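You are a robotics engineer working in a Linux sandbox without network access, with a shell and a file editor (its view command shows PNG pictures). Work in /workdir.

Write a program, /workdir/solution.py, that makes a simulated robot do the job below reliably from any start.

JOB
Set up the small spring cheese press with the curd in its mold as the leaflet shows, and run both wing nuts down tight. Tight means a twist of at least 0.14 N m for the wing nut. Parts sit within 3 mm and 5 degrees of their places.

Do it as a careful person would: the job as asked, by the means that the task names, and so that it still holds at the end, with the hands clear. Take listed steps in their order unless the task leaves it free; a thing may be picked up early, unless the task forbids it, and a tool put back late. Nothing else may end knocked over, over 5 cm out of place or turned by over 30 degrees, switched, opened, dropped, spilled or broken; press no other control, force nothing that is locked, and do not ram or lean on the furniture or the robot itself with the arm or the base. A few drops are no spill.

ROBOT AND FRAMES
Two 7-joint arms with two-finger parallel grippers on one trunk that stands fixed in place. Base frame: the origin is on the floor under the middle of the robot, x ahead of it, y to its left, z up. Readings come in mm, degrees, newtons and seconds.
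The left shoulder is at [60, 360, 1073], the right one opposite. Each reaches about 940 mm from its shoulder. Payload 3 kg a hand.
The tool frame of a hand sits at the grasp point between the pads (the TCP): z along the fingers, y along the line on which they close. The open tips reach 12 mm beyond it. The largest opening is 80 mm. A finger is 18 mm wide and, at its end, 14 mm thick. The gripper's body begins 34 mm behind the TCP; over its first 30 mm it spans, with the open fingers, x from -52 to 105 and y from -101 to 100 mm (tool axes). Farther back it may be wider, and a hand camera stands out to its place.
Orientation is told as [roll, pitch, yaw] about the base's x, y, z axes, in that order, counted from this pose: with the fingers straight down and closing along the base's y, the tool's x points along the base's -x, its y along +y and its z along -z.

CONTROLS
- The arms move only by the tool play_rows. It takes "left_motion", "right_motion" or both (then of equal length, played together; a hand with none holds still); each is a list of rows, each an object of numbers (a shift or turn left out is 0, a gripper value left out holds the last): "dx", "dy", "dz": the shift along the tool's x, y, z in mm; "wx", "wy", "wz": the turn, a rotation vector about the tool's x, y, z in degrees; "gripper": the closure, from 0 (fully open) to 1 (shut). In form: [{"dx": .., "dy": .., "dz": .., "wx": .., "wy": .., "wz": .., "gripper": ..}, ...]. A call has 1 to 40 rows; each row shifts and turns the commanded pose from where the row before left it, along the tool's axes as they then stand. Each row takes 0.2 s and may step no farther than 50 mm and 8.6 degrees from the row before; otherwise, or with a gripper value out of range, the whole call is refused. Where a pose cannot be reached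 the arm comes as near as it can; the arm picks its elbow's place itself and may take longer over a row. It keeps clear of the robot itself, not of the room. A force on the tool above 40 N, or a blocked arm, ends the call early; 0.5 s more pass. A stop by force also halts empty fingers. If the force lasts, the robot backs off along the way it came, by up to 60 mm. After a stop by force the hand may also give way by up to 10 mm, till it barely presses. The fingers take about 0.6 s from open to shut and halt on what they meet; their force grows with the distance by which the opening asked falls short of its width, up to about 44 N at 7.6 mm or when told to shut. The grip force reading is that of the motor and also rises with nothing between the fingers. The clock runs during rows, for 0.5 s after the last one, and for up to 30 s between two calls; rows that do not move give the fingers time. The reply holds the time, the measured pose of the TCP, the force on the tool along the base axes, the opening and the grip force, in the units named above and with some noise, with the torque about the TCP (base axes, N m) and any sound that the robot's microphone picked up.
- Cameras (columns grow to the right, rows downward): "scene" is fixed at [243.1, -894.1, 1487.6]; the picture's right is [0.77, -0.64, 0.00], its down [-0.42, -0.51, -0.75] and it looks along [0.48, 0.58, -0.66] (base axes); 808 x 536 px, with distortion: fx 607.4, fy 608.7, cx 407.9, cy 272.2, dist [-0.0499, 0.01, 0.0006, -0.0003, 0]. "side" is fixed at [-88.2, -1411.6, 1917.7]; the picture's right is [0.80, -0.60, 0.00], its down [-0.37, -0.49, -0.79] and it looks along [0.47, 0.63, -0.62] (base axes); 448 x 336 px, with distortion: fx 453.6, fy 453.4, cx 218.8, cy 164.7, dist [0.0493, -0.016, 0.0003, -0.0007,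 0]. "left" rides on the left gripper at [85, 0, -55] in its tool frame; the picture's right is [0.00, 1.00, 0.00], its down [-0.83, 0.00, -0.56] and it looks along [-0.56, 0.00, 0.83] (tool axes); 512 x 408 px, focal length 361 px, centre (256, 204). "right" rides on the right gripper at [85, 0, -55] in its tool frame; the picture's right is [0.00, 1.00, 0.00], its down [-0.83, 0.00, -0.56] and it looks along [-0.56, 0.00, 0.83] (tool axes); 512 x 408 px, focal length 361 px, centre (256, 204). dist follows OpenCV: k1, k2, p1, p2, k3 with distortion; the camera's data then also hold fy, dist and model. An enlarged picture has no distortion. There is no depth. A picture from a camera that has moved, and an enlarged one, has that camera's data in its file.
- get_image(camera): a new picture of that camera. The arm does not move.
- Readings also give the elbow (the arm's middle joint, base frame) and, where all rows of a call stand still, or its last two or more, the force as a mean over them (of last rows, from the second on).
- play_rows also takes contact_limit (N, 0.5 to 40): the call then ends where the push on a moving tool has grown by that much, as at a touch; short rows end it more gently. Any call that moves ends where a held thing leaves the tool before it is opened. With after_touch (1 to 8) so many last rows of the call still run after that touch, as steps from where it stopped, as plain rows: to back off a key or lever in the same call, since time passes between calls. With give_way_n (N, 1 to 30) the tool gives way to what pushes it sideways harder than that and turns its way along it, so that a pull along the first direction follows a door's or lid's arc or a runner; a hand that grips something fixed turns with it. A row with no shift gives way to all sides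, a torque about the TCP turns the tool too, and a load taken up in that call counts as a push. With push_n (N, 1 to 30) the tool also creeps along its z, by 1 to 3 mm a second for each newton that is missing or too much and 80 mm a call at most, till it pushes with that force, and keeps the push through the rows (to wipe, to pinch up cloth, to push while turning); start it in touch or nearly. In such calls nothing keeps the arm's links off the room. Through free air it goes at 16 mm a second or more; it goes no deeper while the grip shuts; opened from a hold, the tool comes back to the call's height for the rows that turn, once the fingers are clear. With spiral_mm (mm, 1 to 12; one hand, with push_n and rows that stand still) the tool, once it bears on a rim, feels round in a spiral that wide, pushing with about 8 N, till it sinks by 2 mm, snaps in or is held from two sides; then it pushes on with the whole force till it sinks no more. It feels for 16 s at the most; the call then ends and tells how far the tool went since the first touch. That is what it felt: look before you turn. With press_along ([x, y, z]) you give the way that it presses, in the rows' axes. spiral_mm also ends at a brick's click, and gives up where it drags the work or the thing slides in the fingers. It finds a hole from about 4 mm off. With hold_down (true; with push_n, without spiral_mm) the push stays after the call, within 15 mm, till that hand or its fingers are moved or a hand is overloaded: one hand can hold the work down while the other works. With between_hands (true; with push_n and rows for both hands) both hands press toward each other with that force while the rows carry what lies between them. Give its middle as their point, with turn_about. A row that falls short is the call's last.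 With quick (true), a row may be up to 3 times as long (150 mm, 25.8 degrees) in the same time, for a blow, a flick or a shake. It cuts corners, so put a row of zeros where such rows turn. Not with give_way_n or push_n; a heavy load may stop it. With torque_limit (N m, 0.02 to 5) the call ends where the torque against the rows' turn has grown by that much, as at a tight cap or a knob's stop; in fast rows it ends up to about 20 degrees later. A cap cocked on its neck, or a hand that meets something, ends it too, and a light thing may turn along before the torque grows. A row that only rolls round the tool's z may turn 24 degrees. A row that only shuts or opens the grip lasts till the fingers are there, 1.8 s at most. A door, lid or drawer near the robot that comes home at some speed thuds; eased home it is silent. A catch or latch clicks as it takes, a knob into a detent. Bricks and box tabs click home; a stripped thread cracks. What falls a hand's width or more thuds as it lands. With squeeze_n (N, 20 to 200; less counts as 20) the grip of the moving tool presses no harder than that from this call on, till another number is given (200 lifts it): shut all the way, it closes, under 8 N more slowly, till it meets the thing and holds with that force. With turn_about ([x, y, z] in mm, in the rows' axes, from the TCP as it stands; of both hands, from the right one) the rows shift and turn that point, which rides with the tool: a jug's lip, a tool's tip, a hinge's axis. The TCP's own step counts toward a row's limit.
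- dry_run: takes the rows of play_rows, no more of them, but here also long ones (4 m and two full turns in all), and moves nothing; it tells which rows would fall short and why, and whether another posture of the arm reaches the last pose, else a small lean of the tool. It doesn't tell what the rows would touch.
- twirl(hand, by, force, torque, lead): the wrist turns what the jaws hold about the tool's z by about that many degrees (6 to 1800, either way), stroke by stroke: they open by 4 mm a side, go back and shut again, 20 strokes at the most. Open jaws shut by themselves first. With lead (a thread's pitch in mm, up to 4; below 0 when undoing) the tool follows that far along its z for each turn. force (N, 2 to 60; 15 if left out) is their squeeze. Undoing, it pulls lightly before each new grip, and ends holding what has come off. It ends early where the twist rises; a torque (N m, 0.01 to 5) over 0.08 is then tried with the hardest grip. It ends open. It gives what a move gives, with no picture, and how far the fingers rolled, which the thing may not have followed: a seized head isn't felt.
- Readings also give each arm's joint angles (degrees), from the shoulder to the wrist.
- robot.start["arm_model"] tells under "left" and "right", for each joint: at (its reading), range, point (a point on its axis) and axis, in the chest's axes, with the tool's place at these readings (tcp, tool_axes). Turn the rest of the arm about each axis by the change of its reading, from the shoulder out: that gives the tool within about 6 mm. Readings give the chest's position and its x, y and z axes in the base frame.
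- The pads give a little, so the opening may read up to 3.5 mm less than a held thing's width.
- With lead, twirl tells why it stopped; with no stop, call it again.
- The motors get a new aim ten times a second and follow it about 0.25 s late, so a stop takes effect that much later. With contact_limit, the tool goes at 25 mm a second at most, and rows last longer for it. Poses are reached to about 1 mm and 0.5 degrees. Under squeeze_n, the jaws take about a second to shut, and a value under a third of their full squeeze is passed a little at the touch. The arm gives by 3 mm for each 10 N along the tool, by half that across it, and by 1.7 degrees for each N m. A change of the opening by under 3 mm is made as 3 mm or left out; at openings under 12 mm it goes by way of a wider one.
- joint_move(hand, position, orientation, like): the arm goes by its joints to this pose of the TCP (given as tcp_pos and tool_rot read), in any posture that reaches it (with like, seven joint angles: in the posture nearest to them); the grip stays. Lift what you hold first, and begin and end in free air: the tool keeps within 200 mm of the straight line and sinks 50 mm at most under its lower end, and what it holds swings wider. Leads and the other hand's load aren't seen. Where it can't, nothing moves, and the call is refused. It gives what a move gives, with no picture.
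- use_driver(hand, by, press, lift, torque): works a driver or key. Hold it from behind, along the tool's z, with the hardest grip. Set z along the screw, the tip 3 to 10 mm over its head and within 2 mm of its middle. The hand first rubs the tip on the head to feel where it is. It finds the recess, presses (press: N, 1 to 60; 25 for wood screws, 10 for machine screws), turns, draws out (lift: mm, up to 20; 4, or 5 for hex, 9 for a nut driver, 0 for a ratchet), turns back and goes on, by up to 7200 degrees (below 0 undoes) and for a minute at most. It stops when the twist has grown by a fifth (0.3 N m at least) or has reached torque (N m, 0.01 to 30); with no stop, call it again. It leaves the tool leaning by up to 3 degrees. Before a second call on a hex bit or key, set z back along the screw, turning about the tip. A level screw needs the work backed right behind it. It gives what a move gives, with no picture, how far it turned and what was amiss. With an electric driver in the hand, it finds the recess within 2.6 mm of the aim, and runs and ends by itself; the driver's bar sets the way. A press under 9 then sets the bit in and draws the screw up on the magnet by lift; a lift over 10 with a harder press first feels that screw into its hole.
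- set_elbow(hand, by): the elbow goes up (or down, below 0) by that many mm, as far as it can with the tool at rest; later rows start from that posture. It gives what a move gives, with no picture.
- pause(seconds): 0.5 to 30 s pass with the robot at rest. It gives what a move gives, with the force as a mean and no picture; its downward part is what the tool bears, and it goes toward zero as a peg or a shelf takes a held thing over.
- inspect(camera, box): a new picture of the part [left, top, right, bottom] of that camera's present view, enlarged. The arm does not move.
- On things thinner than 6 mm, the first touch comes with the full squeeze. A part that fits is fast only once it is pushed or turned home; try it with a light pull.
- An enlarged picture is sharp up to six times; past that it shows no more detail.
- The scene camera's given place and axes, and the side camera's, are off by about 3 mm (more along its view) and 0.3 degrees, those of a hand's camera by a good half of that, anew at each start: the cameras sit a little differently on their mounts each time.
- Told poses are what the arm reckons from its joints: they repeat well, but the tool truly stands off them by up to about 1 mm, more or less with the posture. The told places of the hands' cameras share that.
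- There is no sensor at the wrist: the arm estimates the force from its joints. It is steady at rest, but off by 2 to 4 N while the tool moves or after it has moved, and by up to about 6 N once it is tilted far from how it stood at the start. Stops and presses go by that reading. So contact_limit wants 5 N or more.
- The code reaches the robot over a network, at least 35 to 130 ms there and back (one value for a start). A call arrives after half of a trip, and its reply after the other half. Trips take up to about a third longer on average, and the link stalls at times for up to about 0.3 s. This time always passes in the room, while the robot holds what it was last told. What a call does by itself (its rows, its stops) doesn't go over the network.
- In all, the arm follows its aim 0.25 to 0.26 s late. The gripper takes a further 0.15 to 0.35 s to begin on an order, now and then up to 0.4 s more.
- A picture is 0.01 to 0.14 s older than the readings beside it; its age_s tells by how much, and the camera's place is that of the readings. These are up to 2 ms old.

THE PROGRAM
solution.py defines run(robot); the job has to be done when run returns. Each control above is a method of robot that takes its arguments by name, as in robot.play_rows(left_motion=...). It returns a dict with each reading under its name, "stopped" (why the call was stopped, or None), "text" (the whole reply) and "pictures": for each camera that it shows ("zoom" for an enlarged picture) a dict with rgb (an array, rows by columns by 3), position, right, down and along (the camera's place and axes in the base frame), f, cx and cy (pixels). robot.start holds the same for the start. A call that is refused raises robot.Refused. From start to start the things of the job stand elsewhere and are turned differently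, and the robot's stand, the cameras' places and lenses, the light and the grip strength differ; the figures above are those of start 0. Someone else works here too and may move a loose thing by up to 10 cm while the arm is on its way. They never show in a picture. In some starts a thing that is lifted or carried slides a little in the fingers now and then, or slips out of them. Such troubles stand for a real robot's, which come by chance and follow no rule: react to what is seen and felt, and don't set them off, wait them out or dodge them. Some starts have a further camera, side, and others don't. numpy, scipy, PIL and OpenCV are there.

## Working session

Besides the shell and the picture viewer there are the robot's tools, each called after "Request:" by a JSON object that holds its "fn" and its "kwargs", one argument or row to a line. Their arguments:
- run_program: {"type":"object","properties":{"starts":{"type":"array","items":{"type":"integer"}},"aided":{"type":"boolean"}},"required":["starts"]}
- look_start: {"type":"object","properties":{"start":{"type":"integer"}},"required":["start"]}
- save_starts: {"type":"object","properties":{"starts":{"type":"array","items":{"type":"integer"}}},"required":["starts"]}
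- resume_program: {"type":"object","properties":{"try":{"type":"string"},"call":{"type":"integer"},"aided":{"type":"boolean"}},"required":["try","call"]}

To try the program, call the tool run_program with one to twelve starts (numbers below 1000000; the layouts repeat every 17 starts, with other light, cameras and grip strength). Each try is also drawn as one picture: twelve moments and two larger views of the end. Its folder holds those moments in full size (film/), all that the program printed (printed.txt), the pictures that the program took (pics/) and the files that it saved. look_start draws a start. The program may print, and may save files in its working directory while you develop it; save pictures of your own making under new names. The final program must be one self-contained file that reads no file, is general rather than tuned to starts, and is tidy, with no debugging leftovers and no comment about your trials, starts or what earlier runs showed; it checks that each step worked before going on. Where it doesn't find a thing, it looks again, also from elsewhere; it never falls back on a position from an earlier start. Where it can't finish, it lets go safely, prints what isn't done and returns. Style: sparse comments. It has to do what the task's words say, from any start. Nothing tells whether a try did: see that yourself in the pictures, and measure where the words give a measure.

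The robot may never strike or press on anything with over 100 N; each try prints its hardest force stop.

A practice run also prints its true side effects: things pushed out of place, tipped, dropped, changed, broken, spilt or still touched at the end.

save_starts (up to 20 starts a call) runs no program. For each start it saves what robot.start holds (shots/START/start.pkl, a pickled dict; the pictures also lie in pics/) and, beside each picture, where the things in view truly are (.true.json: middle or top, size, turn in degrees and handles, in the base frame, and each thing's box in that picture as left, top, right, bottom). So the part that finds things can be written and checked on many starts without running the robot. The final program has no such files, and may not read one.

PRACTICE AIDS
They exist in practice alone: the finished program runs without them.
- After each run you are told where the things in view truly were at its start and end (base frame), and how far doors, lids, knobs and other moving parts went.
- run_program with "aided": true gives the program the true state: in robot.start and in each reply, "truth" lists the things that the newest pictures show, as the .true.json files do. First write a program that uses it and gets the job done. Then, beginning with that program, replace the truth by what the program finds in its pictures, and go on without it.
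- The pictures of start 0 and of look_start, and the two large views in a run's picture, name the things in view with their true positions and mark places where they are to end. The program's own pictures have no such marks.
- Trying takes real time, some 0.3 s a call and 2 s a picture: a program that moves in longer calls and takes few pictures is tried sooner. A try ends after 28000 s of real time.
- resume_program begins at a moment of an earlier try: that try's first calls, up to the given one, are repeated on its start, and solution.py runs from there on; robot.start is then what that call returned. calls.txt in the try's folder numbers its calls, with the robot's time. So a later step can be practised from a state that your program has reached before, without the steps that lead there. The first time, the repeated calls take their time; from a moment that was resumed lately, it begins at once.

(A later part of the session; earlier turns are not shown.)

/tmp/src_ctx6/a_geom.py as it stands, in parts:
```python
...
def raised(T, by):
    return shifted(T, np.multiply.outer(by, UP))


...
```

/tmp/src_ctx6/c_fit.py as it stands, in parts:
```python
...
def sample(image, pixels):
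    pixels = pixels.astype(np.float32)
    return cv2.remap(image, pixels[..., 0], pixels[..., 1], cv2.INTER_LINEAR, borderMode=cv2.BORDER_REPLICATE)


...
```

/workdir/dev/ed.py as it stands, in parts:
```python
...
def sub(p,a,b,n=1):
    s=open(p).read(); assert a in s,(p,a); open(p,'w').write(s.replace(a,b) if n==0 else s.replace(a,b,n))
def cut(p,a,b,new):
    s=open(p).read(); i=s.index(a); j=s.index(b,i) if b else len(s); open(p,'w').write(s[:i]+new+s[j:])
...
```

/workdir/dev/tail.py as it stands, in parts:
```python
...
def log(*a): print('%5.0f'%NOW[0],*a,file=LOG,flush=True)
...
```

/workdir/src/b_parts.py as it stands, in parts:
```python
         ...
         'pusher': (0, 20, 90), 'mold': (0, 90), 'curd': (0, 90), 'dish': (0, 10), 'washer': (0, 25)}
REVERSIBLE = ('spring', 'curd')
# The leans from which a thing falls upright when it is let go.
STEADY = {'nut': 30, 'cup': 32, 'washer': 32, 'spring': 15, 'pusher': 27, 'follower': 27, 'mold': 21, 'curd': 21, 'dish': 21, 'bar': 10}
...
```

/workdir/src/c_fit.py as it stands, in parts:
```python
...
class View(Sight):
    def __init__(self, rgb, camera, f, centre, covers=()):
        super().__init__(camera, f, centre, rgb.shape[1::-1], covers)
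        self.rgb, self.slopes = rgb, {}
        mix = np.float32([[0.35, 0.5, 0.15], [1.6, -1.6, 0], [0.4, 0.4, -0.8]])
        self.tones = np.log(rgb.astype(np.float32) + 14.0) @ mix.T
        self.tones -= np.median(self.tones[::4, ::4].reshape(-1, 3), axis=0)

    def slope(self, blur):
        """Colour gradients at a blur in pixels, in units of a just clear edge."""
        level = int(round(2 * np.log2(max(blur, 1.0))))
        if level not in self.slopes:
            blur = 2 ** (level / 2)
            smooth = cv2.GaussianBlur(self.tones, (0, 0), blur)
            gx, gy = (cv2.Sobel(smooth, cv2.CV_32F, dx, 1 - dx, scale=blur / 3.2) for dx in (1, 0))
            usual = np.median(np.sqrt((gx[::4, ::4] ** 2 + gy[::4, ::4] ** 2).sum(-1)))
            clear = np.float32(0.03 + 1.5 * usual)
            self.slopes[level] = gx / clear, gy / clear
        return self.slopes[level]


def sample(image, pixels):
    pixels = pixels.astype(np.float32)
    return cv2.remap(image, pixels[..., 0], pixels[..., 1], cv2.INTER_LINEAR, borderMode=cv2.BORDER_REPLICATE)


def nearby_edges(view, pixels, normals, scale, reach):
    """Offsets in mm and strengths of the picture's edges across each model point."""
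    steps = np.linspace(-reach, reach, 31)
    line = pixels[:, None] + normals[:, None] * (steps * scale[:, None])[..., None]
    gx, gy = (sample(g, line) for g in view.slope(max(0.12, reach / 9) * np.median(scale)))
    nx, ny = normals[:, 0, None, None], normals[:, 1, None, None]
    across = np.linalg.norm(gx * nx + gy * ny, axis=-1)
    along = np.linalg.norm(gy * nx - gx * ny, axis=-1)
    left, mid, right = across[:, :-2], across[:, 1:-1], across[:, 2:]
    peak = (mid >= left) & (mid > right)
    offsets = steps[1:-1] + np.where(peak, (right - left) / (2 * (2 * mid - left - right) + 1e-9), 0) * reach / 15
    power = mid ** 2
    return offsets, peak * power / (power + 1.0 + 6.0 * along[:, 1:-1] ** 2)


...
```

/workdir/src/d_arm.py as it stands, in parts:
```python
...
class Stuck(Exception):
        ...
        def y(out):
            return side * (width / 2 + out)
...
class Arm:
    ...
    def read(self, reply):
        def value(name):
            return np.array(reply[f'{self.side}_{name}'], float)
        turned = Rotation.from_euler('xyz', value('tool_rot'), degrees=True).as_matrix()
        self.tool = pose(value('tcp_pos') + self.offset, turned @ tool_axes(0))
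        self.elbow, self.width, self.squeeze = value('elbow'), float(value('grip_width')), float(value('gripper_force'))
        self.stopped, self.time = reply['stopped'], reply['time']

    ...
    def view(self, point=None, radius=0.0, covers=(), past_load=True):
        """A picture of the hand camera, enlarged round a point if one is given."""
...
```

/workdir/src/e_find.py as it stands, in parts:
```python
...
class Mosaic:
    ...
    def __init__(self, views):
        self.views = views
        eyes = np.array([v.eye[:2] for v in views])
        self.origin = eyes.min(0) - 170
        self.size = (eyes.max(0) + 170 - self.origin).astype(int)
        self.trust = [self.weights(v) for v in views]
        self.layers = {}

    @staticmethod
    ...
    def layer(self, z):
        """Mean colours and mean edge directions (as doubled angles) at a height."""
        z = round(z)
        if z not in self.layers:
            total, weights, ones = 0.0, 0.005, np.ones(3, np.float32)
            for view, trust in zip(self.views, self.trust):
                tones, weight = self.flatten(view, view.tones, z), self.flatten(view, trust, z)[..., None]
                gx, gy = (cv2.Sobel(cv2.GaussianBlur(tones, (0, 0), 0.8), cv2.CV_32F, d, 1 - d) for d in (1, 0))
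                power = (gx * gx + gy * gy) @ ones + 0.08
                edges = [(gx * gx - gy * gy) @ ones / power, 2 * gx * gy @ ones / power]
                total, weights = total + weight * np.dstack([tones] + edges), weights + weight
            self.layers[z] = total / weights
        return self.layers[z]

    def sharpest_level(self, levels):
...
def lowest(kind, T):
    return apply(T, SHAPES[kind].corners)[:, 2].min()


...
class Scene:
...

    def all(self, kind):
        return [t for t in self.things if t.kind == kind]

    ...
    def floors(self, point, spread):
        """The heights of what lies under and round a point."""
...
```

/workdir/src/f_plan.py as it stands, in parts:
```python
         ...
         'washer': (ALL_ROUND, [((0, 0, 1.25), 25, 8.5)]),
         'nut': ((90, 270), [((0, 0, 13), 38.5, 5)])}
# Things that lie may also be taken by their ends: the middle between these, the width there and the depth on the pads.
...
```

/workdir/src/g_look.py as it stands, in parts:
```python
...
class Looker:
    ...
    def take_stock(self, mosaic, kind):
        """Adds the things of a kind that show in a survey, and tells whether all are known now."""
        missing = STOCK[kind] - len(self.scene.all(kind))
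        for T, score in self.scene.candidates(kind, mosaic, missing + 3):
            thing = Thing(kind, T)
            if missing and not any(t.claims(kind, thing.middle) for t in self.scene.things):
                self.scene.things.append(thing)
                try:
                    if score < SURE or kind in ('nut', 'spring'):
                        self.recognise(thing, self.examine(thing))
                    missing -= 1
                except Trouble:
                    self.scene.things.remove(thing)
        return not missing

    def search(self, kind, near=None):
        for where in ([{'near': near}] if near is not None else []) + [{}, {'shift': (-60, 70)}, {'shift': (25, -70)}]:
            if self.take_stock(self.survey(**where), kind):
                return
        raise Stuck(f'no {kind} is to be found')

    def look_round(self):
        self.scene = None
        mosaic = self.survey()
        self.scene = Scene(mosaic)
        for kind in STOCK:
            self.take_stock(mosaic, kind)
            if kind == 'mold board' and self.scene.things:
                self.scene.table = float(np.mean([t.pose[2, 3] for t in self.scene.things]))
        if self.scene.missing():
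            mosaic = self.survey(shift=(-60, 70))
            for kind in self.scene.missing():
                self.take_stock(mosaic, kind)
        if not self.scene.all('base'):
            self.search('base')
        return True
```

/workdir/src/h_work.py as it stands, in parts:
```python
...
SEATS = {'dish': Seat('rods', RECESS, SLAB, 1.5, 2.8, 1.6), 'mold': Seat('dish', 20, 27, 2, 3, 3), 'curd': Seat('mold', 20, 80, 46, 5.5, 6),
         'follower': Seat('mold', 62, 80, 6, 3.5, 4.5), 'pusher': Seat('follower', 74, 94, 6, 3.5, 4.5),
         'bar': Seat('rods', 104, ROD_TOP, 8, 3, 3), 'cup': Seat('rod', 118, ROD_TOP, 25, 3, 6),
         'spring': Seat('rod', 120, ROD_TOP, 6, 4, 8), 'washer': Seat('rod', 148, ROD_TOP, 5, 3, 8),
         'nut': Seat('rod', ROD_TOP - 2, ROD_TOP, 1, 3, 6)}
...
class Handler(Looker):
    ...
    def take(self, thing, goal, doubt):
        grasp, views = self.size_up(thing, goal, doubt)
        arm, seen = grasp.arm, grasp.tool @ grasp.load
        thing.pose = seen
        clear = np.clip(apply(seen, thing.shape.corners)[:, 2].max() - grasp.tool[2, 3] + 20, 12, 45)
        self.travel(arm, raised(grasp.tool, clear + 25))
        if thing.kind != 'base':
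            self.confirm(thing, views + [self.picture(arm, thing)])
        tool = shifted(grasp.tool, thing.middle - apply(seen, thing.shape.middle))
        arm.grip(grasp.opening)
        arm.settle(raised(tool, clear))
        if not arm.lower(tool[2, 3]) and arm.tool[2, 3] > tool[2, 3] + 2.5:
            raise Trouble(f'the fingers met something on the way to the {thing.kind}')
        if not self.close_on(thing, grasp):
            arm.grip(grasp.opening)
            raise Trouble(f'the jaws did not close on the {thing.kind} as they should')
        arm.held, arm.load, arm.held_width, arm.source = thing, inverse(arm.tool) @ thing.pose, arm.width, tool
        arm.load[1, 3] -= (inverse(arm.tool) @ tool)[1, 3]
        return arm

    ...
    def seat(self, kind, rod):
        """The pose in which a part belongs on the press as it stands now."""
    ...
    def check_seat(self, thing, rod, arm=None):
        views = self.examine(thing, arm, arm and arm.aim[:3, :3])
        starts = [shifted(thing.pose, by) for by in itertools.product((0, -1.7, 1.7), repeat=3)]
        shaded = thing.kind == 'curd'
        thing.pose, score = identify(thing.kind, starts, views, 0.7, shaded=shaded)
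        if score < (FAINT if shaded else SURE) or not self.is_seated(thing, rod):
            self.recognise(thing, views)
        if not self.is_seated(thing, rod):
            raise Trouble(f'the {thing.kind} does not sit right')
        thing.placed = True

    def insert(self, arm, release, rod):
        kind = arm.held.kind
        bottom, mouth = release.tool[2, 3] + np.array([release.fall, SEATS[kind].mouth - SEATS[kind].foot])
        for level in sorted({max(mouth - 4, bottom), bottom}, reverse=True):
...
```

```bash
cd /workdir && cat > /tmp/ng.py <<'E'
import glob,re
for r in sorted(glob.glob('/workdir/runs/02[0-9]_*/log.txt')):
    L=open(r).read().split('\n'); rec=plan=low=None; kind=None
    for l in L:
        m=re.search(r'recognise #\d+ nut \S+ \[.*?\] y(\S+) l(\S+) mid \[(.*?)\]',l)
        if m: rec=(float(m.group(2)),m.group(3).split()[2])
        m=re.search(r'plan (\w+) n(\d+) \w+ grasp \S+ \[(.*?)\] y\S+ s(\S+) open (\d+)',l)
        if m and m.group(5)!='0': kind=m.group(1); plan=(m.group(3).split()[2],m.group(4),m.group(5))
        m=re.search(r'lowered (\w+) (\S+) over',l)
        if m: low=m.group(1)[0]+m.group(2)
        m=re.search(r'grip 0.0 . \[(.*?)\].* w (\S+) (\S+) q',l)
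        if m and kind=='nut' and rec and rec[0]>45 and low: print(r[14:-8],l[:5],'lean %.0f z %s'%rec,'plan z %s slant %s open %s'%plan,low,'z',m.group(1).split()[2],'w',m.group(2)); kind=None
E
python3 /tmp/ng.py; cat src/d_arm.py
```

```text
026_start0   240 lean 90 z 753.9 plan z 758.9 slant 4.0 open 28 T0.6 z 759.7 w 14.3
026_start0   298 lean 90 z 753.7 plan z 758.8 slant 13.7 open 52 T1.0 z 759.7 w 36.7
026_start1   120 lean 90 z 765.3 plan z 770.3 slant 2.1 open 52 T0.2 z 770.4 w 37.9
026_start1   179 lean 89 z 765.6 plan z 770. slant 29.1 open 52 T2.0 z 772.1 w 36.7
026_start3   139 lean 90 z 754.4 plan z 760.1 slant 37.5 open 46 T0.4 z 760.7 w 38.1
026_start3  1058 lean 90 z 754.5 plan z 759.5 slant 0.3 open 28 T-0.3 z 759.3 w 13.5
026_start3  1102 lean 89 z 765.7 plan z 770.7 slant 13.4 open 52 T0.7 z 771.3 w 36.6
026_start4   176 lean 89 z 752.3 plan z 758.1 slant 13.1 open 52 T0.2 z 758.5 w 36.7
026_start4  1134 lean 125 z 753.6 plan z 772.5 slant 26.7 open 52 F1.5 z 814. w 0.0
026_start4  1179 lean 124 z 753.6 plan z 758.8 slant 20.4 open 52 T1.6 z 760.2 w 37.8
026_start4  1223 lean 89 z 765.6 plan z 771.5 slant 13.3 open 52 T0.1 z 771.8 w 36.7
026_start6   129 lean 90 z 754.2 plan z 759.2 slant 9.5 open 52 T0.3 z 759.6 w 38.0
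026_start6   186 lean 89 z 753.7 plan z 759. slant 13.1 open 52 T0.6 z 759.6 w 36.8
026_start6  1264 lean 90 z 754. plan z 758.9 slant 8.0 open 28 T0.3 z 759.3 w 13.8
026_start6  1313 lean 89 z 766.2 plan z 771.3 slant 13.1 open 52 T0.5 z 771.7 w 36.8
026_start8   146 lean 90 z 765.6 plan z 770.6 slant 0.0 open 28 T-0.4 z 770.6 w 13.6
026_start8   201 lean 90 z 753.7 plan z 759.3 slant 33.5 open 52 T1.3 z 760.7 w 36.7
028_start43   155 lean 90 z 766.2 plan z 770.8 slant 22.4 open 52 T0.0 z 770.8 w 36.7
028_start43   202 lean 90 z 753.6 plan z 759. slant 38.3 open 52 T1.3 z 760.4 w 36.7
028_start43  1153 lean 90 z 754. plan z 764. slant 1.0 open 52 F1.8 z 814.9 w 0.0
028_start43  1192 lean 89 z 754. plan z 758.7 slant 25.1 open 52 T1.6 z 760.2 w 36.7
028_start44   179 lean 90 z 752.7 plan z 757.7 slant 0.3 open 28 T0.1 z 757.9 w 14.0
028_start44   229 lean 90 z 764.7 plan z 770. slant 13.7 open 52 T0.7 z 770.4 w 36.7
028_start44  1380 lean 89 z 765.7 plan z 771.2 slant 13.3 open 52 T0.2 z 771.5 w 36.7
028_start45   169 lean 125 z 751.5 plan z 756.5 slant 9.3 open 52 T0.3 z 757.1 w 37.9
028_start45   210 lean 90 z 763.9 plan z 769.2 slant 38.0 open 52 T1.8 z 771.1 w 36.7
028_start45   273 lean 89 z 764.6 plan z 769.2 slant 37.1 open 52 F2.2 z 771.5 w 36.7
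029_start48   127 lean 91 z 765.2 plan z 770. slant 13.4 open 46 T0.6 z 770.6 w 36.7
029_start49   123 lean 90 z 754.6 plan z 760.1 slant 34.1 open 52 T0.7 z 760.6 w 38.1
029_start49  1168 lean 89 z 754.4 plan z 759.9 slant 25.1 open 52 T0.3 z 760.1 w 38.1
029_start62   165 lean 125 z 752.4 plan z 757.6 slant 13.3 open 52 T0.9 z 758.5 w 38.0
029_start62   215 lean 90 z 764.6 plan z 769.7 slant 34.4 open 52 F1.9 z 771.5 w 0.0
029_start62   240 lean 125 z 763.2 plan z 769.7 slant 38.3 open 52 F1.9 z 817.1 w 0.0
029_start62   283 lean 130 z 763.5 plan z 768.9 slant 17.5 open 52 T1.8 z 770.8 w 37.6
029_start62   343 lean 91 z 764.7 plan z 769.7 slant 38.8 open 52 F2.2 z 771.8 w 0.0
029_start62   451 lean 125 z 764.4 plan z 767.8 slant 7.4 open 52 F1.8 z 769.7 w 38.0
029_start62   501 lean 89 z 764.6 plan z 769.3 slant 21.4 open 52 T1.6 z 771.2 w 36.6
029_start62  1606 lean 125 z 752.1 plan z 774.1 slant 0.7 open 52 F1.2 z 815.3 w 0.0
029_start62  1660 lean 90 z 753.3 plan z 758.1 slant 18.3 open 52 T0.8 z 759.6 w 36.6


# ---------------------------------------------------------------- the arms

PLUMB_TILT = 34.2
CAMERA = pose([85, 0, -55], turn([0, 1, 0], -PLUMB_TILT) @ turn(UP, 90))
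TIP, FULLY_OPEN = 12.0, 80.0
UPPER_ARM, FOREARM, FOREARM_BEND, WRIST_BACK, WRIST_SIDE = 326.6, 392.8, 12.1, 207.0, 88.0

PALM = Shape([Block([(-21, -34), (21, -34), (31, -60), (31, -106), (-31, -106), (-31, -60)], -101, 101, axis=1),
              Block.box((-53, -20), (-30, 30), (-80, -44.5)),
              Block([(20, -52), (94.5, -48.5), (106, -65), (106, -100), (20, -100)], -15, 15, axis=1),
              Block.box((-46, 46), (-92, 92), (-148, -106)),
              Tube(0, 52, -200, -106)])


class Trouble(Exception):
    """A step did not work out."""


class Stuck(Exception):
    """There is no point in trying any more."""


@functools.lru_cache(None)
def fingers(width):
    solids = []
    for side in (-1, 1):
        def y(out):
            return side * (width / 2 + out)
        solids.append(Block([(y(0), -6.5), (y(0), TIP), (y(14.5), TIP), (y(14.5), -6.5)], -9, 9, axis=0))
        solids.append(Block([(y(8), -6.5), (y(15.5), -6.5), (y(23), -34), (y(8), -34)], -10.5, 10.5, axis=0))
    return Shape(solids)


def finger_marks(width):
    """The edges of the pads that the hand's own camera sees."""
    seam, back, front, rear = 9.5, 14.2, 9.0, -6.3
    lines = [((seam, rear + 1), (seam, front - 1.5)), ((back, rear + 1), (back, front - 1.5)),
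             ((2, front), (back - 1, front)), ((1, rear), (seam, rear)), ((back, rear), (back + 1.6, rear))]
    return Shape([Block.box((-9, 9), (-1, 1), (-1, 1))], step=0.7,
                 lines=[[(9, side * (width / 2 + y), z) for y, z in line] for side in (-1, 1) for line in lines])


def twist(T):
    return bearing(align(T[:3, 2], -UP) @ T[:3, 1]) - 90


def slant(T):
    return 180 - lean(T)


def row(A, B):
    step = inverse(A) @ B
    return dict(zip(('dx', 'dy', 'dz', 'wx', 'wy', 'wz'), map(float, np.r_[step[:3, 3], rotvec(step[:3, :3])])))


class Arm:
    """tool is where the hand is and aim where it was sent; a held thing has the pose load in the tool's frame.

    source is the tool pose in which it was taken, sighted the one for which its seat has been measured.
    """

    def __init__(self, robot, side):
        self.robot, self.side = robot, side
        model = robot.start['arm_model'][side]
        self.shoulder = np.array(robot.start['chest position']) + model['point'][0]
        self.mid_roll = np.mean(model['range'][6]) * (1 if side == 'left' else -1)
        self.lens = robot.get_image(camera=side)['pictures'][side]
        self.mount, self.offset = np.zeros(3), np.zeros(3)
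        self.held = self.load = self.held_width = self.squash = self.source = self.sighted = None
        self.read(robot.start)
        self.aim = self.tool

    def read(self, reply):
        def value(name):
            return np.array(reply[f'{self.side}_{name}'], float)
        turned = Rotation.from_euler('xyz', value('tool_rot'), degrees=True).as_matrix()
        self.tool = pose(value('tcp_pos') + self.offset, turned @ tool_axes(0))
        self.elbow, self.width, self.squeeze = value('elbow'), float(value('grip_width')), float(value('gripper_force'))
        self.stopped, self.time = reply['stopped'], reply['time']

    def call(self, control, **arguments):
        try:
            self.read(getattr(self.robot, control)(**arguments))
        except self.robot.Refused as refusal:
            self.aim = self.tool
            raise Trouble(str(refusal))

    def posture(self, tools):
        """Wrist point, forearm direction and roll of the last joint, with the elbow up."""
        x, y, z, tcp = np.moveaxis(tools[..., :3, :], -1, 0)
        forearm = unit(tcp - self.shoulder) - 0.6 * UP
        for _ in range(5):
            out = unit(forearm - dot(forearm, z)[..., None] * z)
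            wrist = tcp - WRIST_BACK * z - WRIST_SIDE * out
            line = wrist - self.shoulder
            span = np.linalg.norm(line, axis=-1, keepdims=True)
            cosine = (span ** 2 + FOREARM ** 2 - UPPER_ARM ** 2) / (2 * span * FOREARM)
            rise = np.arcsin(line[..., 2:] / span) - np.arccos(np.minimum(cosine, 1)) - np.radians(FOREARM_BEND)
            forearm = unit(line * (1 - UP)) * np.cos(rise) + UP * np.sin(rise)
        return wrist, forearm, wrap(np.degrees(np.arctan2(-dot(out, y), -dot(out, x))) - self.mid_roll)

    def strain(self, tools):
        """0 for an easy pose, more near the limits of the arm, infinite beyond them."""
        wrist, forearm, roll = self.posture(tools)
        z = tools[..., :3, 2]
        outward = unit((wrist - self.shoulder) * (1 - UP))
        facing = dot(unit(tools[..., :3, 3] - WRIST_BACK * z - wrist), unit(outward - dot(outward, z)[..., None] * z))
        room = np.array([(UPPER_ARM + FOREARM - 5 - np.linalg.norm(wrist - self.shoulder, axis=-1)) / 35,
                         (150 - np.abs(roll)) / 30, (between(forearm, z) - 10) / 12, (facing - 0.3) / 0.3])
        return np.where(room.min(0) < 0, np.inf, 2 * (np.maximum(1 - room, 0) ** 2).sum(0))

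    def links(self, tools):
        """The middles of balls that cover the wrist and the forearm."""
        wrist, forearm, _ = self.posture(tools)
        across = unit(np.cross(forearm, tools[..., :3, 2]))
        return np.stack([wrist - back * forearm + side * across for back in (0, 70, 140) for side in (-65, 0, 65)], -2)

    def glide(self, A, B, stride, swing=7.5):
        """Poses along a straight line, turning the way round that the wrist allows."""
        spin = wrap(twist(B) - twist(A))
        bearings = [bearing(T[:3, 3] - self.shoulder) for T in (A, B)]
        allowed = self.posture(B)[2] - self.posture(A)[2] + wrap(bearings[1] - bearings[0])
        if abs(spin) > 20:
            spin += 360 * round((allowed - spin) / 360)
        leans = [rotvec(align(-UP, T[:3, 2])) for T in (A, B)]
        turned = np.hypot(spin, length(leans[1] - leans[0])) * 1.08
        count = int(max(length(B[:3, 3] - A[:3, 3]) / stride, turned / swing)) + 1
        return [pose(A[:3, 3] + t * (B[:3, 3] - A[:3, 3]),
                     Rotation.from_rotvec(leans[0] + t * (leans[1] - leans[0]), degrees=True).as_matrix()
                     @ tool_axes(twist(A) + t * spin)) for t in np.r_[(np.arange(count) + 0.5) / count, 1]]

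    def track(self, goals, stride, swing=7.5):
        poses = [self.aim]
        for goal in goals:
            poses += self.glide(poses[-1], goal, stride, swing)
        return poses

    def reaches(self, goals):
        poses = self.track(goals, 250, 45)
        poses = [poses[i] for i in np.unique(np.linspace(0, len(poses) - 1, 41).round().astype(int))]
        rows = [row(A, B) for A, B in zip(poses, poses[1:])]
        try:
            return 'every row is in reach' in self.robot.dry_run(**{f'{self.side}_motion': rows})['text']
        except self.robot.Refused:
            return False

    def play(self, rows, **options):
        """Plays rows and tells whether all of them ran."""
        for first in range(0, len(rows), 40):
            self.call('play_rows', **{f'{self.side}_motion': rows[first:first + 40]}, **options)
            if self.stopped:
                break
        if self.stopped or 'push_n' in options:
            self.aim = self.tool
        return not self.stopped

    def follow(self, poses, **options):
        self.aim = poses[-1]
        return self.play([row(A, B) for A, B in zip(poses, poses[1:])], **options)

    def move(self, *goals):
        """Goes through free air."""
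        stride = 25 if self.held else 45
        for way in (goals, goals[-1:]):
            poses = self.track(way, stride)
            if not self.follow(poses + poses[-1:]):
                raise Trouble(self.stopped)
            miss = max(length(self.tool[:3, 3] - self.aim[:3, 3]) / 4, apart(self.tool, self.aim) / 3)
            if miss < 1:
                return
            self.aim = self.tool
            if miss > 4:
                break
        raise Trouble('the hand fell short of its aim')

    def settle(self, goal):
        """Goes to a pose and trims away what the hand stands off it."""
        self.move(goal)
        for _ in range(2):
            if length((goal - self.tool)[:2, 3]) > 0.4 or apart(goal, self.tool) > 0.45:
                aim = goal @ inverse(self.tool) @ self.aim
                self.follow([self.aim, raised(aim, 3), aim, aim])

    def lower(self, level, slow_over=4.0, limit=7):
        """Sinks to a height, slowly at the end, and tells whether nothing was in the way."""
        depth = self.tool[2, 3] - level
        slow = np.clip(depth, 0, slow_over)
        depths = np.r_[np.arange(0, depth - slow, 4), np.arange(depth - slow, depth, 1.5), depth, depth]
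        start, above = self.aim, self.aim[2, 3] - self.tool[2, 3]
        free = self.follow(list(raised(start, -depths)), contact_limit=limit)
        if not free:
            self.aim = raised(start, self.tool[2, 3] + above - start[2, 3])
        return free and self.tool[2, 3] < level + 2

    def rest(self, seconds):
        self.call('pause', seconds=seconds)
        if length((self.aim - self.tool)[:3, 3]) > 2.5 or apart(self.aim, self.tool) > 2:
            self.aim = self.tool

    def raise_elbow(self):
        plane = unit(np.cross(self.posture(self.tool)[0] - self.shoulder, UP))
        if abs((self.elbow - self.shoulder) @ plane) > 45:
            self.call('set_elbow', hand=self.side, by=250)
            self.aim = self.tool

    def grip(self, width, **options):
        return self.play([{'gripper': float(np.clip(1 - width / FULLY_OPEN, 0, 1))}], **options)

    def calibrate(self, views):
        """Finds how the camera sits on its mount from where it sees the fingers."""
        views = [View(v.rgb, CAMERA, v.f, v.centre) for v in views]
        marks = finger_marks(self.width)
        starts = [pose(CAMERA[:3, :3] @ p) for p in itertools.product((-3, 0, 3), (-3, 0, 3), (-4, 0, 4))]
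        found = best_fit([Fit(marks, T, views, (4, 4, 4, 0.01, 0.01, 0.01), 0.01) for T in starts], (1.0, 0.6, 0.4, 0.25, 0.2))
        self.mount = -found.pose[:3, 3]
        return found.score

    def sight(self, tool, covers=(), past_load=True):
        own = [(fingers(round(self.width)), tool, 0.9)]
        if self.held and past_load:
            own.append((self.held.shape, tool @ self.load, 1.5))
        return Sight(tool @ shifted(CAMERA, self.mount), self.lens['f'], (self.lens['cx'], self.lens['cy']),
                     self.lens['rgb'].shape[1::-1], own + list(covers))

    def view(self, point=None, radius=0.0, covers=(), past_load=True):
        """A picture of the hand camera, enlarged round a point if one is given."""
        if point is None:
            shot = self.robot.get_image(camera=self.side)['pictures'][self.side]
        else:
            sight = self.sight(self.tool)
            half = sight.size / 2 * np.clip(radius * sight.f / max(sight.depth(point), 20) / (sight.size[1] / 2), 1 / 6, 1)
            middle = np.clip(sight.project(point), half, sight.size - half)
            box = [int(round(v)) for v in np.r_[middle - half, middle + half]]
            shot = self.robot.inspect(camera=self.side, box=box)['pictures']['zoom']
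        axes = Rotation.from_matrix(np.c_[shot['right'], shot['down'], shot['along']]).as_matrix()
        told, self.tool = self.tool, pose(shot['position'], axes) @ inverse(CAMERA)
        # The readings stand a little off the camera's place; keep them in step with it.
        drift = 0.3 * np.clip((self.tool - told)[:3, 3], -1, 1)
        self.offset, self.aim = self.offset + drift, shifted(self.aim, drift)
        sight = self.sight(self.tool, covers, past_load)
        return View(shot['rgb'], sight.camera, shot['f'], (shot['cx'] - 0.5, shot['cy'] - 0.5), sight.covers)
```

```bash
cd /workdir && awk '$1>=1307 && $1<=1512' runs/029_start62/log.txt | grep -vE "have|elbow" | cut -c1-170 | head -60; cat src/i_job.py
```

```text
 1307   seatfit #103 spring 0.32 [ 782.2 -158.2  867.3] y0 l0.1
 1307   recognise #104 spring 0.32 [ 781.9 -158.4  868.6] y0 l1.5 mid [ 782.3 -158.4  882.6] moved [ 0.1 -0.2  1.3]
 1307   seated True spring [-1.92  0.85  3.35] lean 1.5
 1310 CHECKPOINT spring1 time 1309.8 real 2180
 1310 == washer0
 1310   plan washer n47 right grasp 0.9 [684.4 106.1 773.9] y-0 s4.5 open 39 -> final 0.5 [ 638.4 -120.5  903. ] y0 s4.0 fall 0.0 lean 0 0.1s
 1315   guide #105 rod 0.57 [ 639.1 -120.4  904.6] y-15 l0.1 moved [ 0.17  0.07 -0.21] 
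 1315   plan washer n47 right grasp 0.9 [684.4 106.1 773.9] y-0 s4.5 open 39 -> final 0.5 [ 638.5 -120.4  902.8] y0 s4.0 fall 0.0 lean 0 0.1s
 1320     SHORT 0.5 deg r [714.4  64.3 816.6] y-0 s4.5 err [3.3 0.1 2.7] F [-1.6, -0.4, 1.9] M -0.12 w 79.9 0.1 q [30, 59, 4, 65, -6, 51, 36] 
 1324   recognise #106 washer 0.85 [688.2 102.9 765. ] y0 l0.3 mid [688.2 102.8 766.3] moved [ 3.1 -3.3  0.9]
 1324   plan washer n45 right grasp 0.8 [688.2 102.8 774.8] y0 s0.3 open 39 -> final 0.6 [ 639.1 -120.4  902.8] y0 s0.0 fall 0.0 lean 0 0.1s
 1326   confirm moved [-0.33 -0.01  0.24]
 1328     grip 39.0 r [687.5 102.3 812.9] y0 s0.2 err [-0.6 -0.6  0.4] F [-0.9, -1.0, -1.0] M -0.04 w 38.9 0.0 q [33, 62, 5, 58, -5, 59, 38] 
 1333     lowered True 0.3 over the level F [-0.3 -1.3  0.3]
 1335     grip 0.0 r [687.5 103.  775.3] y-0 s0.2 err [-0.6  0.6  0.5] F [-0.5, -1.5, -0.3] M 0.04 w 24.1 20.6 q [33, 67, 5, 55, -5, 57, 38] 
 1336   feel #108 washer 0.92 shift [ 0.23 -0.02  0.34] turn [ 0.1  0.1 -0. ] w 24.1 20.8
 1336   plan washer n1 right grasp 0.0 [687.4 102.7 799.6] y-0 s0.3 open 0 -> final 0.6 [ 639.  -120.4  903.4] y-0 s0.2 fall 0.0 lean 0 0.0s
 1336   plan washer n1 right grasp 0.0 [687.4 102.7 799.6] y-0 s0.3 open 0 -> final 0.6 [ 639.  -120.4  903.4] y-0 s0.2 fall 0.0 lean 0 0.0s
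 1344   feel #109 washer 0.85 shift [ 0.02  0.01 -0.02] turn [-0.  0.  0.] w 24.1 20.3
 1351     lowered False 2.5 over the level F [-2.5  0.3  5.8]
 1351 TROUBLE the washer does not go in
 1355   feel #110 washer 0.72 shift [-0.07 -0.   -0.01] turn [ 0.1  5.4 -0. ] w 24.1 20.6
 1357   plan washer n1 right grasp 0.0 [ 639.3 -120.1  930.7] y-0 s0.4 open 0 -> final 0.5 [ 638.1 -120.4  903.4] y-0 s5.6 fall 0.0 lean 0 0.1s
 1363   guide #111 rod 0.59 [ 639.  -120.4  904.8] y-15 l0.1 moved [-0.17  0.02  0.22] HELD
 1363   plan washer n1 right grasp 0.0 [ 680.2 -162.9  956.2] y-0 s5.6 open 0 -> final 0.5 [ 638.  -120.4  903.6] y-0 s5.6 fall 0.0 lean 0 0.0s
 1366   feel #112 washer 0.82 shift [ 0.02  0.01 -0.01] turn [ 0.1  0.  -0. ] w 24.1 21.1
 1372     lowered True -0.4 over the level F [-1.3 -0.4  0.1]
 1374     lowered True 0.1 over the level F [-0.2 -1.4 -0.9]
 1376     grip 33.1 r [ 637.8 -120.3  903.6] y-0 s5.8 err [-0.8  0.3  0.5] F [-0.3, -1.5, -1.2] M -0.08 w 33.0 0.1 q [19, 23, 3, 114, -5, 36, 27] 
 1383   seatfit #113 washer 0.81 [ 639.5 -120.1  893.6] y0 l0.4
 1383   seated True washer [0.57 0.26 0.34] lean 0.4
 1385 CHECKPOINT washer0 time 1384.6 real 2299
 1385 == washer1
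 1385   plan washer n25 right grasp 1.4 [ 685.2 -441.6  776.3] y75 s9.7 open 39 -> final 0.7 [ 783.  -157.6  902.9] y120 s12.0 fall 0.0 lean 0 0.0s
 1392   guide #114 rod 0.62 [ 782.5 -158.5  904.5] y-15 l0.2 moved [-1.39  0.69 -0.28] 
 1392   plan washer n25 right grasp 1.3 [ 685.2 -441.6  776.3] y75 s9.7 open 39 -> final 0.6 [ 781.6 -156.9  902.6] y120 s12.0 fall 0.0 lean 0 0.0s
 1400   recognise #115 washer 0.90 [ 685.2 -444.1  765.4] y0 l0.2 mid [ 685.3 -444.1  766.6] moved [ 0.5 -1.1 -1.3]
 1400   plan washer n25 right grasp 1.3 [ 685.7 -442.4  774.9] y75 s12.1 open 39 -> final 0.6 [ 781.6 -156.9  902.6] y120 s12.0 fall 0.0 lean 0 0.1s
 1403   confirm moved [ 0.1   0.16 -0.48]
 1406     grip 39.0 r [ 685.2 -441.9  813.6] y75 s12.0 err [-0.5  0.5  0.7] F [-0.4, -1.1, 0.3] M 0.15 w 39.6 0.1 q [-8, 36, 3, 106, -20, 41, -64] 
 1409     lowered True -0.6 over the level F [-1.4 -0.9 -1.6]
 1411     grip 0.0 r [ 685.4 -441.7  773.8] y75 s12.0 err [-0.4  0.6  0.2] F [-1.5, -0.9, -1.6] M 0.03 w 23.1 20.5 q [-8, 41, 2, 104, -21, 38, -63] 
 1412   feel #117 washer 0.87 shift [ 0.03  0.06 -0.07] turn [ 0.4 -0.1  0.1] w 23.1 21.3
 1412   plan washer n1 right grasp 0.0 [ 685.3 -442.   798.4] y75 s12.0 open 0 -> final 3.2 [ 784.4 -159.7  901.9] y-30 s12.2 fall 4.1 lean 0 0.0s
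 1424   guide #118 rod 0.59 [ 784.  -159.4  904.3] y-15 l0.1 moved [ 1.48 -0.89 -0.27] HELD
 1424   plan washer n1 none 1.6s
 1435   feel #119 washer 0.85 shift [ 0.04  0.02 -0.02] turn [ 0. -0.  0.] w 23.1 20.7
 1439     lowered True -0.3 over the level F [-1.2 -1.   0.8]
 1441     grip 32.1 r [ 685.9 -442.4  774.7] y75 s12.1 err [-0.  -0.2 -0.3] F [-1.2, -1.0, 0.8] M 0.12 w 32.3 0.1 q [-8, 41, 2, 104, -22, 38, -63] 
 1448   recognise #120 washer 0.90 [ 685.1 -444.5  765.3] y0 l0.1 mid [ 685.1 -444.5  766.6] moved [-0.1 -0.1 -0.4]
 1448   plan washer n25 right grasp 1.3 [ 685.3 -444.   775. ] y75 s4.1 open 39 -> final 0.6 [ 783.8 -158.8  902.5] y105 s4.0 fall 0.0 lean 0 0.1s
 1456   guide #121 rod 0.60 [ 782.8 -158.3  904.3] y-15 l0.0 moved [-1.16  1.08  0.04] 
 1456   plan washer n25 right grasp 2.1 [ 684.9 -444.   775. ] y105 s4.1 open 39 -> final 1.0 [ 782.5 -157.8  902.5] y120 s4.0 fall 0.0 lean 0 0.1s
 1463   recognise #122 washer 0.91 [ 684.6 -444.4  765.2] y0 l0.2 mid [ 684.6 -444.4  766.5] moved [-0.5  0.2 -0.1]
 1463   plan washer n25 right grasp 1.2 [ 684.5 -443.8  774.9] y105 s3.9 open 39 -> final 1.0 [ 782.5 -157.8  902.5] y120 s4.0 fall 0.0 lean 0 0.1s
 1467   confirm moved [ 0.03  0.03 -0.04]
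 1469     grip 39.0 r [ 684.3 -443.5  812.8] y105 s4.1 err [-0.2  0.4  0.1] F [-0.9, -1.4, -1.0] M 0.0 w 38.9 0.0 q [-19, 35, 12, 109, -19, 35, -98] 
 1475     lowered True 0.3 over the level F [-1.2 -0.5  0.4]
 1477     grip 0.0 r [ 685.  -444.3  775.2] y105 s3.8 err [-0.1 -0.2  0.6] F [-1.2, -0.5, 0.5] M 0.02 w 23.4 20.9 q [-18, 40, 11, 107, -20, 32, -97] 
 1478   feel #124 washer 0.89 shift [ 0.18  0.06 -0.11] turn [-0.2  0.2 -0. ] w 23.4 21.0


# ---------------------------------------------------------------- the job

# The thread, how far a nut runs down it, the twists (N m) for running down and for the last nip, and the jaws' gap as a spanner.
PITCH, NUT_TRAVEL, SNUG, TIGHT, SPANNER = 1.25, 7.0, 0.2, 0.25, 23.0


class Assembler(Handler):
    def install(self, kind, rod=None):
        def step(doubt):
            if self.scene.placed(kind, rod):
                return True
            if not self.carrier():
                self.forget_seat()
                if not self.scene.loose(kind):
                    self.search(kind)
                side = 0 if rod is None else np.sign(self.scene.rod(rod).pose[1, 3] - self.scene.rod(1 - rod).pose[1, 3])
                thing = max(self.scene.loose(kind), key=lambda t: side * t.pose[1, 3])
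                grasp, release = Planner(self.scene, self.arms, thing, self.seat_goal(kind, rod), doubt).plan()
                self.find_seat(grasp and grasp.arm, kind, rod, release)
                self.pick_up(thing, lambda: self.seat_goal(kind, rod), doubt)
            arm = self.carrier()
            self.find_seat(arm, kind, rod, Planner(self.scene, self.arms, arm.held, self.seat_goal(kind, rod), doubt).let_go(arm))
            release = self.line_up(arm, self.seat_goal(kind, rod), doubt)
            if not release.final:
                return self.set_down(arm, release)
            self.forget_seat()
            (self.start_nut if kind == 'nut' else self.insert)(arm, release, rod)
            return True
        self.persist(step)

    def start_nut(self, arm, release, rod):
        arm.lower(release.tool[2, 3], 8, 5)
        axis = (arm.aim @ arm.load)[:3, 3]
        poses = [rotated(arm.aim, turn(UP, -angle), axis) for angle in range(0, 201, 8)]
        arm.follow(poses, push_n=5, press_along=[float(v) for v in -arm.aim[2, :3]])
        self.check_seat(self.let_go(arm), rod, arm)

    def check_seat(self, thing, rod, arm=None):
        """A nut may stand at any turn and depth on its rod, and it shows where the rod is."""
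        if thing.kind != 'nut':
            return super().check_seat(thing, rod, arm)
        if not arm:
            self.follow_press()
            thing.pose = self.seat('nut', rod)
        views, tip = self.examine(thing, arm, arm and arm.aim[:3, :3]), self.scene.rod(rod).pose[:3, 3]
        starts = [pose(tip + (x, y, z), turn(UP, yaw)) for x, y in ((0, 0), (4, 0), (-4, 0), (0, 4), (0, -4))
                  for z in (-1.5, -6) for yaw in range(0, 180, 15)]
        T, score = identify('nut', starts, views, 2.0)
        off = T[:3, 3] - tip
        thing.placed = False
        if score < SEEN or length(off[:2]) > 9 or not -11 < off[2] < 4 or lean(T) > 15:
            raise Lost(thing)
        self.scene.move_press(pose(off * (1 - UP)))
        thing.pose, thing.placed = T, True

    def straddle(self, arm, nut, across, opening):
        """Lowers the open jaws plumb round a nut, turned by so much from the line of its wings."""
        tools = np.array([pose(np.r_[nut.middle[:2], nut.pose[2, 3] + 17], tool_axes(bearing(nut.pose[:3, 0]) + across + flip))
                          for flip in (0, 180)])
        tool = tools[np.abs(arm.posture(tools)[2] - 40).argmin()]
        self.travel(arm, raised(tool, 35))
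        arm.grip(opening)
        arm.settle(raised(tool, 22))
        if not arm.lower(tool[2, 3]) and arm.tool[2, 3] > tool[2, 3] + 3:
            raise Trouble('the fingers met the wings of the nut')

    def run_down(self, arm, nut, gap):
        """Spins a nut down by the tips of its wings, and tells whether it came to a stop."""
        self.straddle(arm, nut, 90, 56)
        by = np.clip(180 * round(2 * gap / PITCH + 3), 360, 1800)
        arm.call('twirl', hand=arm.side, by=float(by), force=15, torque=SNUG, lead=PITCH)
        arm.aim, stopped = arm.tool, bool(arm.stopped)
        arm.grip(FULLY_OPEN)
        arm.move(raised(arm.aim, 30))
        return stopped

    def nip(self, arm, nut):
        """Bears on the wings with the edges of the pads till the twist is reached or the whole press turns with the nut."""
        self.straddle(arm, nut, -20, SPANNER)
        start = arm.tool

        def twist_on(degrees, step, **options):
            ran = arm.play([{'wz': step}] * round(degrees / step), **options)
            arm.aim = arm.tool
            return ran
        reached = not twist_on(36, 2, torque_limit=TIGHT) and 'torque' in arm.stopped and apart(start, arm.tool) > 15
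        if reached:
            twist_on(4, 2)
        twist_on(-20, -10)
        arm.grip(SPANNER + 12)
        arm.move(raised(arm.aim, 30))
        return abs(self.follow_press()) > 1.5 or reached

    def follow_press(self):
        """Tells by how much the press has turned about one of its rods."""
        bar = self.scene.all('bar')[0]
        starts = [rotated(bar.pose, turn(UP, angle), self.scene.rod(rod).pose[:3, 3]) for rod in (0, 1) for angle in range(4, -32, -2)]
        T, score = identify('bar', starts, self.examine(bar), 2.0)
        if score < SEEN:
            raise Lost(self.scene.base)
        move = T @ inverse(bar.pose)
        turned = bearing(move[:3, 0])
        self.scene.move_press(shifted(rotated(pose(), turn(UP, turned), bar.middle), (apply(move, bar.middle) - bar.middle) * (1 - UP)))
        return turned

    def tighten(self, rod):
        nips_left = 0

        def step(doubt):
            nonlocal nips_left
            nut, tip = self.scene.placed('nut', rod), self.scene.rod(rod).pose[:3, 3]
            if not nut:
                return self.install('nut', rod)
            arm = min(self.arms, key=lambda a: plumb_strain(a, tip) + length(a.tool[:3, 3] - tip) / 1000)
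            self.check_seat(nut, rod, arm)
            gap = nut.pose[2, 3] - tip[2] + NUT_TRAVEL
            if nips_left and gap < 3:
                nips_left -= 1
                return self.nip(arm, nut)
            if self.run_down(arm, nut, gap):
                nips_left = 6
                self.follow_press()
        self.persist(step)

    def haul(self, path, doubt):
        base = self.scene.base
        base.pose = path[0]
        arm = self.take(base, lambda: Goal(path[-1:], np.zeros(1), 1.0, 0), doubt)
        try:
            tools = list(path @ inverse(path[0]) @ arm.aim)
            if length((base.pose - path[0])[:3, 3]) > 10 or not arm.reaches(tools):
                raise Trouble('the base cannot be drawn that way')
            arm.move(*[raised(T, 2.5) for T in tools], tools[-1])
        finally:
            self.let_go(arm)
        self.recognise(base, self.examine(base))

    def bring_base(self):
        """Draws the base to where the arms reach all of it, clearing the way first."""
        scene = self.scene

        def step(doubt):
            if not self.carrier():
                path = best_haul(scene, self.arms, doubt) if doubt < 3.5 else None
                scene.reserved = [] if path is None else [Thing('base', T) for T in path]
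                if path is None:
                    return True
                thing = next(in_the_way(scene, self.arms, scene.reserved), None)
                if not thing:
                    return self.haul(path, doubt)
                self.pick_up(thing, lambda: None, doubt)
            self.set_down(self.carrier(), self.line_up(self.carrier(), None, doubt))
        self.persist(step)
        scene.base.placed = True

    def withdraw(self):
        """Puts down whatever is still held and takes both hands away."""
        def put_down(doubt):
            if self.carrier():
                self.set_down(self.carrier(), self.line_up(self.carrier(), None, doubt))
            return True

        def leave(doubt):
            for arm in self.arms:
                if arm.held:
                    arm.lower(self.scene.table + TIP)
                    self.let_go(arm)
                self.park(arm)
            return True
        for step in (put_down, leave):
            self.deadline = max(arm.time for arm in self.arms) + 200
            try:
                self.persist(step, search=False)
            except Stuck as trouble:
                print(f'could not clear the hands: {trouble}')


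def run(robot):
    worker = Assembler(robot)
    steps = [('find the parts', lambda: worker.persist(lambda doubt: worker.look_round())),
             ('draw the base within reach', worker.bring_base)]
    for kind in SEATS:
        rods = (0, 1) if STOCK[kind] == 2 else (None,)
        steps += [(f'put on a {kind}', functools.partial(worker.install, kind, rod)) for rod in rods]
    steps += [(f'tighten wing nut {rod + 1}', functools.partial(worker.tighten, rod)) for rod in (0, 1)]
    try:
        while steps:
            steps[0][1]()
            steps.pop(0)
    except Stuck as trouble:
        print(f'stopped, because {trouble}; not done: ' + ', '.join(name for name, _ in steps))
    else:
        print('the press is set up and both wing nuts are tight')
    worker.withdraw()
```

```bash
cd /workdir && cat > /tmp/e1.py <<'E'
exec(open('/workdir/dev/ed.py').read())
sub(C,"self.rgb, self.slopes = rgb, {}","self.rgb = rgb")
cut(C,"    def slope(self, blur):","def sample(","""    @functools.lru_cache(8)
    def slope(self, level):
        \"\"\"Colour gradients at a blur of so many half octaves, in units of a just clear edge.\"\"\"
        blur = 2 ** (level / 2)
        smooth = cv2.GaussianBlur(self.tones, (0, 0), blur)
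        gx, gy = (cv2.Sobel(smooth, cv2.CV_32F, dx, 1 - dx, scale=blur / 3.2) for dx in (1, 0))
        usual = np.median(np.sqrt((gx[::4, ::4] ** 2 + gy[::4, ::4] ** 2).sum(-1)))
        clear = np.float32(0.03 + 1.5 * usual)
        return gx / clear, gy / clear


""")
sub(C,"""    gx, gy = (sample(g, line) for g in view.slope(max(0.12, reach / 9) * np.median(scale)))
""","""    blur = max(max(0.12, reach / 9) * np.median(scale), 1.0)
    gx, gy = (sample(g, line) for g in view.slope(int(round(2 * np.log2(blur)))))
""")
sub(E,"        self.layers = {}\n","        self.last_layer = None, None\n")
sub(E,"""        z = round(z)
        if z not in self.layers:
""","""        if round(z) != self.last_layer[0]:
""")
sub(E,"""            self.layers[z] = total / weights
        return self.layers[z]
""","""            self.last_layer = round(z), total / weights
        return self.last_layer[1]
""")
sub(E,"""    def all(self, kind):""","""    def level(self):
        \"\"\"Corrects the table's height by the things that have been seen from close by.\"\"\"
        close = [t for t in self.things if t.kind in HARD_TO_SEE]
        gaps = [min(lowest(t.kind, t.pose) - self.floors(t.middle, 12), key=abs) for t in close]
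        rise = np.clip(np.median(gaps + [0.5]), -3, 3)
        self.table += rise
        for thing in self.things:
            thing.pose = raised(thing.pose, 0 if thing in close else rise)

    def all(self, kind):""")
sub(B,"REVERSIBLE = ('spring', 'curd')\n","REVERSIBLE, HARD_TO_SEE = ('spring', 'curd'), ('nut', 'spring')\n")
sub(G,"kind in ('nut', 'spring'):","kind in HARD_TO_SEE:")
sub(G,"""            self.search('base')
        return True""","""            self.search('base')
        self.scene.level()
        return True""")
sub(F,"[((0, 0, 13), 38.5, 5)]","[((0, 0, 11), 38.5, 4.5)]")
sub(H,"arm.tool[2, 3] > tool[2, 3] + 2.5:","arm.tool[2, 3] > tool[2, 3] + min(2.5 + 2 * doubt, 5):")
sub(H,"""        thing.placed = True

    def insert""","""        thing.placed = True
        if SEATS[thing.kind].guide == 'rod':
            thing.pose = self.seat(thing.kind, rod)

    def insert""")
E
python3 /tmp/e1.py; cat dev/ed.py; cat dev/t5.py; ls dev data | tr '\n' ' '; cat dev/sim0.py
```

```text
import os
os.chdir('/workdir')
def sub(p,a,b,n=1):
    s=open(p).read(); assert a in s,(p,a); open(p,'w').write(s.replace(a,b) if n==0 else s.replace(a,b,n))
def cut(p,a,b,new):
    s=open(p).read(); i=s.index(a); j=s.index(b,i) if b else len(s); open(p,'w').write(s[:i]+new+s[j:])
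import glob
A,B,C,D,E,F,G,H,I=sorted(glob.glob('src/[a-i]_*.py'))
# plans for every part on the given layouts, after the haul
import sys; sys.path.insert(0,'/workdir/dev')
from sim0 import *
def carry(w,t,goal):
        txt=''; sc=w.scene
        for n in range(5):
            P=Planner(sc,w.arms,t,goal); gs=[]; g,rel=P.plan()
            if not g:
                sh=P.shove()
                if not sh: txt+='!!NONE(n%d)'%len(gs); break
                txt+='>'; t.pose=shifted(t.pose,(sh[3]-t.middle)*0.7); t.pose[2,3]+=sc.floors(t.middle,0)[0]-apply(t.pose,t.shape.corners)[:,2].min(); continue
            txt+='%s%.0f'%(g.arm.side[0],g.cost+rel.cost)
            if rel.final: break
            T=rel.tool@g.load; txt+='~' if lean(T)>45 else '_'
            if lean(T)<45: T=pose(np.r_[apply(T,t.shape.middle)[:2],sc.floors(T[:3,3],0)[0]],turn(UP,bearing(T[:3,0])))
            else:
                R=turn(UP,bearing(T[:3,2])+90)@turn([1,0,0],90); m=apply(T,t.shape.middle); T=pose(m-R@t.shape.middle,R); T[2,3]+=sc.floors(m,0)[0]-apply(T,t.shape.corners)[:,2].min()
            t.pose=T
            if goal is None: break
        return txt
for s in map(int,sys.argv[1:]):
    w=offline(s); sc=w.scene; out=[]
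    for a in w.arms: a.tool=a.aim=pose(PARKING[a.side],tool_axes(0))
    for _ in range(3):
        p=best_haul(sc,w.arms,0)
        if p is None: break
        sc.reserved=[Thing('base',T) for T in p]
        for n in range(8):
            t=next(in_the_way(sc,w.arms,sc.reserved),None)
            if not t: break
            out.append('('+t.kind[:3]+':'+carry(w,t,None)+')')
        sc.base.pose=p[-1]
    sc.reserved=[]
    for k,r in [(k,None) for k in ('dish','mold','curd','follower','pusher','bar')]+[(k,r) for k in ('cup','spring','washer','nut') for r in (0,1)]:
        side=0 if r is None else np.sign(sc.rod(r).pose[1,3]-sc.rod(1-r).pose[1,3])
        t=max(sc.loose(k),key=lambda t:side*t.pose[1,3]); txt=carry(w,t,w.seat_goal(k,r))
        t.pose=w.seat(k,r); t.placed=True; out.append(k[:3]+':'+txt)
    print(s,ps(sc.base.pose)[:-5],' '.join(o for o in out if len(o)>6),flush=True)
data: offline.pkl s0.pkl s1.pkl s10.pkl s11.pkl s12.pkl s13.pkl s14.pkl s15.pkl s16.pkl s2.pkl s3.pkl s4.pkl s5.pkl s6.pkl s7.pkl s8.pkl s9.pkl scene0.pkl scene1.pkl scene10.pkl scene11.pkl scene12.pkl scene13.pkl scene14.pkl scene15.pkl scene16.pkl scene2.pkl scene3.pkl scene4.pkl scene5.pkl scene6.pkl scene7.pkl scene8.pkl scene9.pkl  dev: callno.sh close3.pkl core0.py cp.py ed.py exp_head.py fingers.pkl lg.sh lib.py m0.png m1.png m2.png mk.sh mkexp.sh par.sh rect.py res.sh run_all.py sheet.py show.py sim0.py t1.py t2.py t3.py t4.py t5.py t6.py t7.py tail.py truth.py v.png v2.png # offline stand-ins for planning tests
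import sys; sys.path.insert(0,'/workdir/dev')
from lib import *
import os,time
class Fake:
    def __init__(s,start): s.start=pickle.load(open(f'/workdir/shots/{start}/start.pkl','rb'))
    def get_image(s,camera): return s.start
def offline(s):
    w=Assembler(Fake(s)); f=f'/workdir/data/scene{s}.pkl'
    if not os.path.exists(f):
        m=Mosaic(survey_views(s)); w.scene=Scene(m); w.scene.table=745.
        for k,n in STOCK.items():
            for T,score in w.scene.candidates(k,m,n+2)[:n]: w.scene.things.append(Thing(k,T))
        pickle.dump(dict(w.scene.__dict__,things=[(t.kind,t.pose) for t in w.scene.things]),open(f,'wb'))
    w.scene=Scene.__new__(Scene); w.scene.__dict__=pickle.load(open(f,'rb')); w.scene.things=[Thing(*t) for t in w.scene.things]
    return w
```

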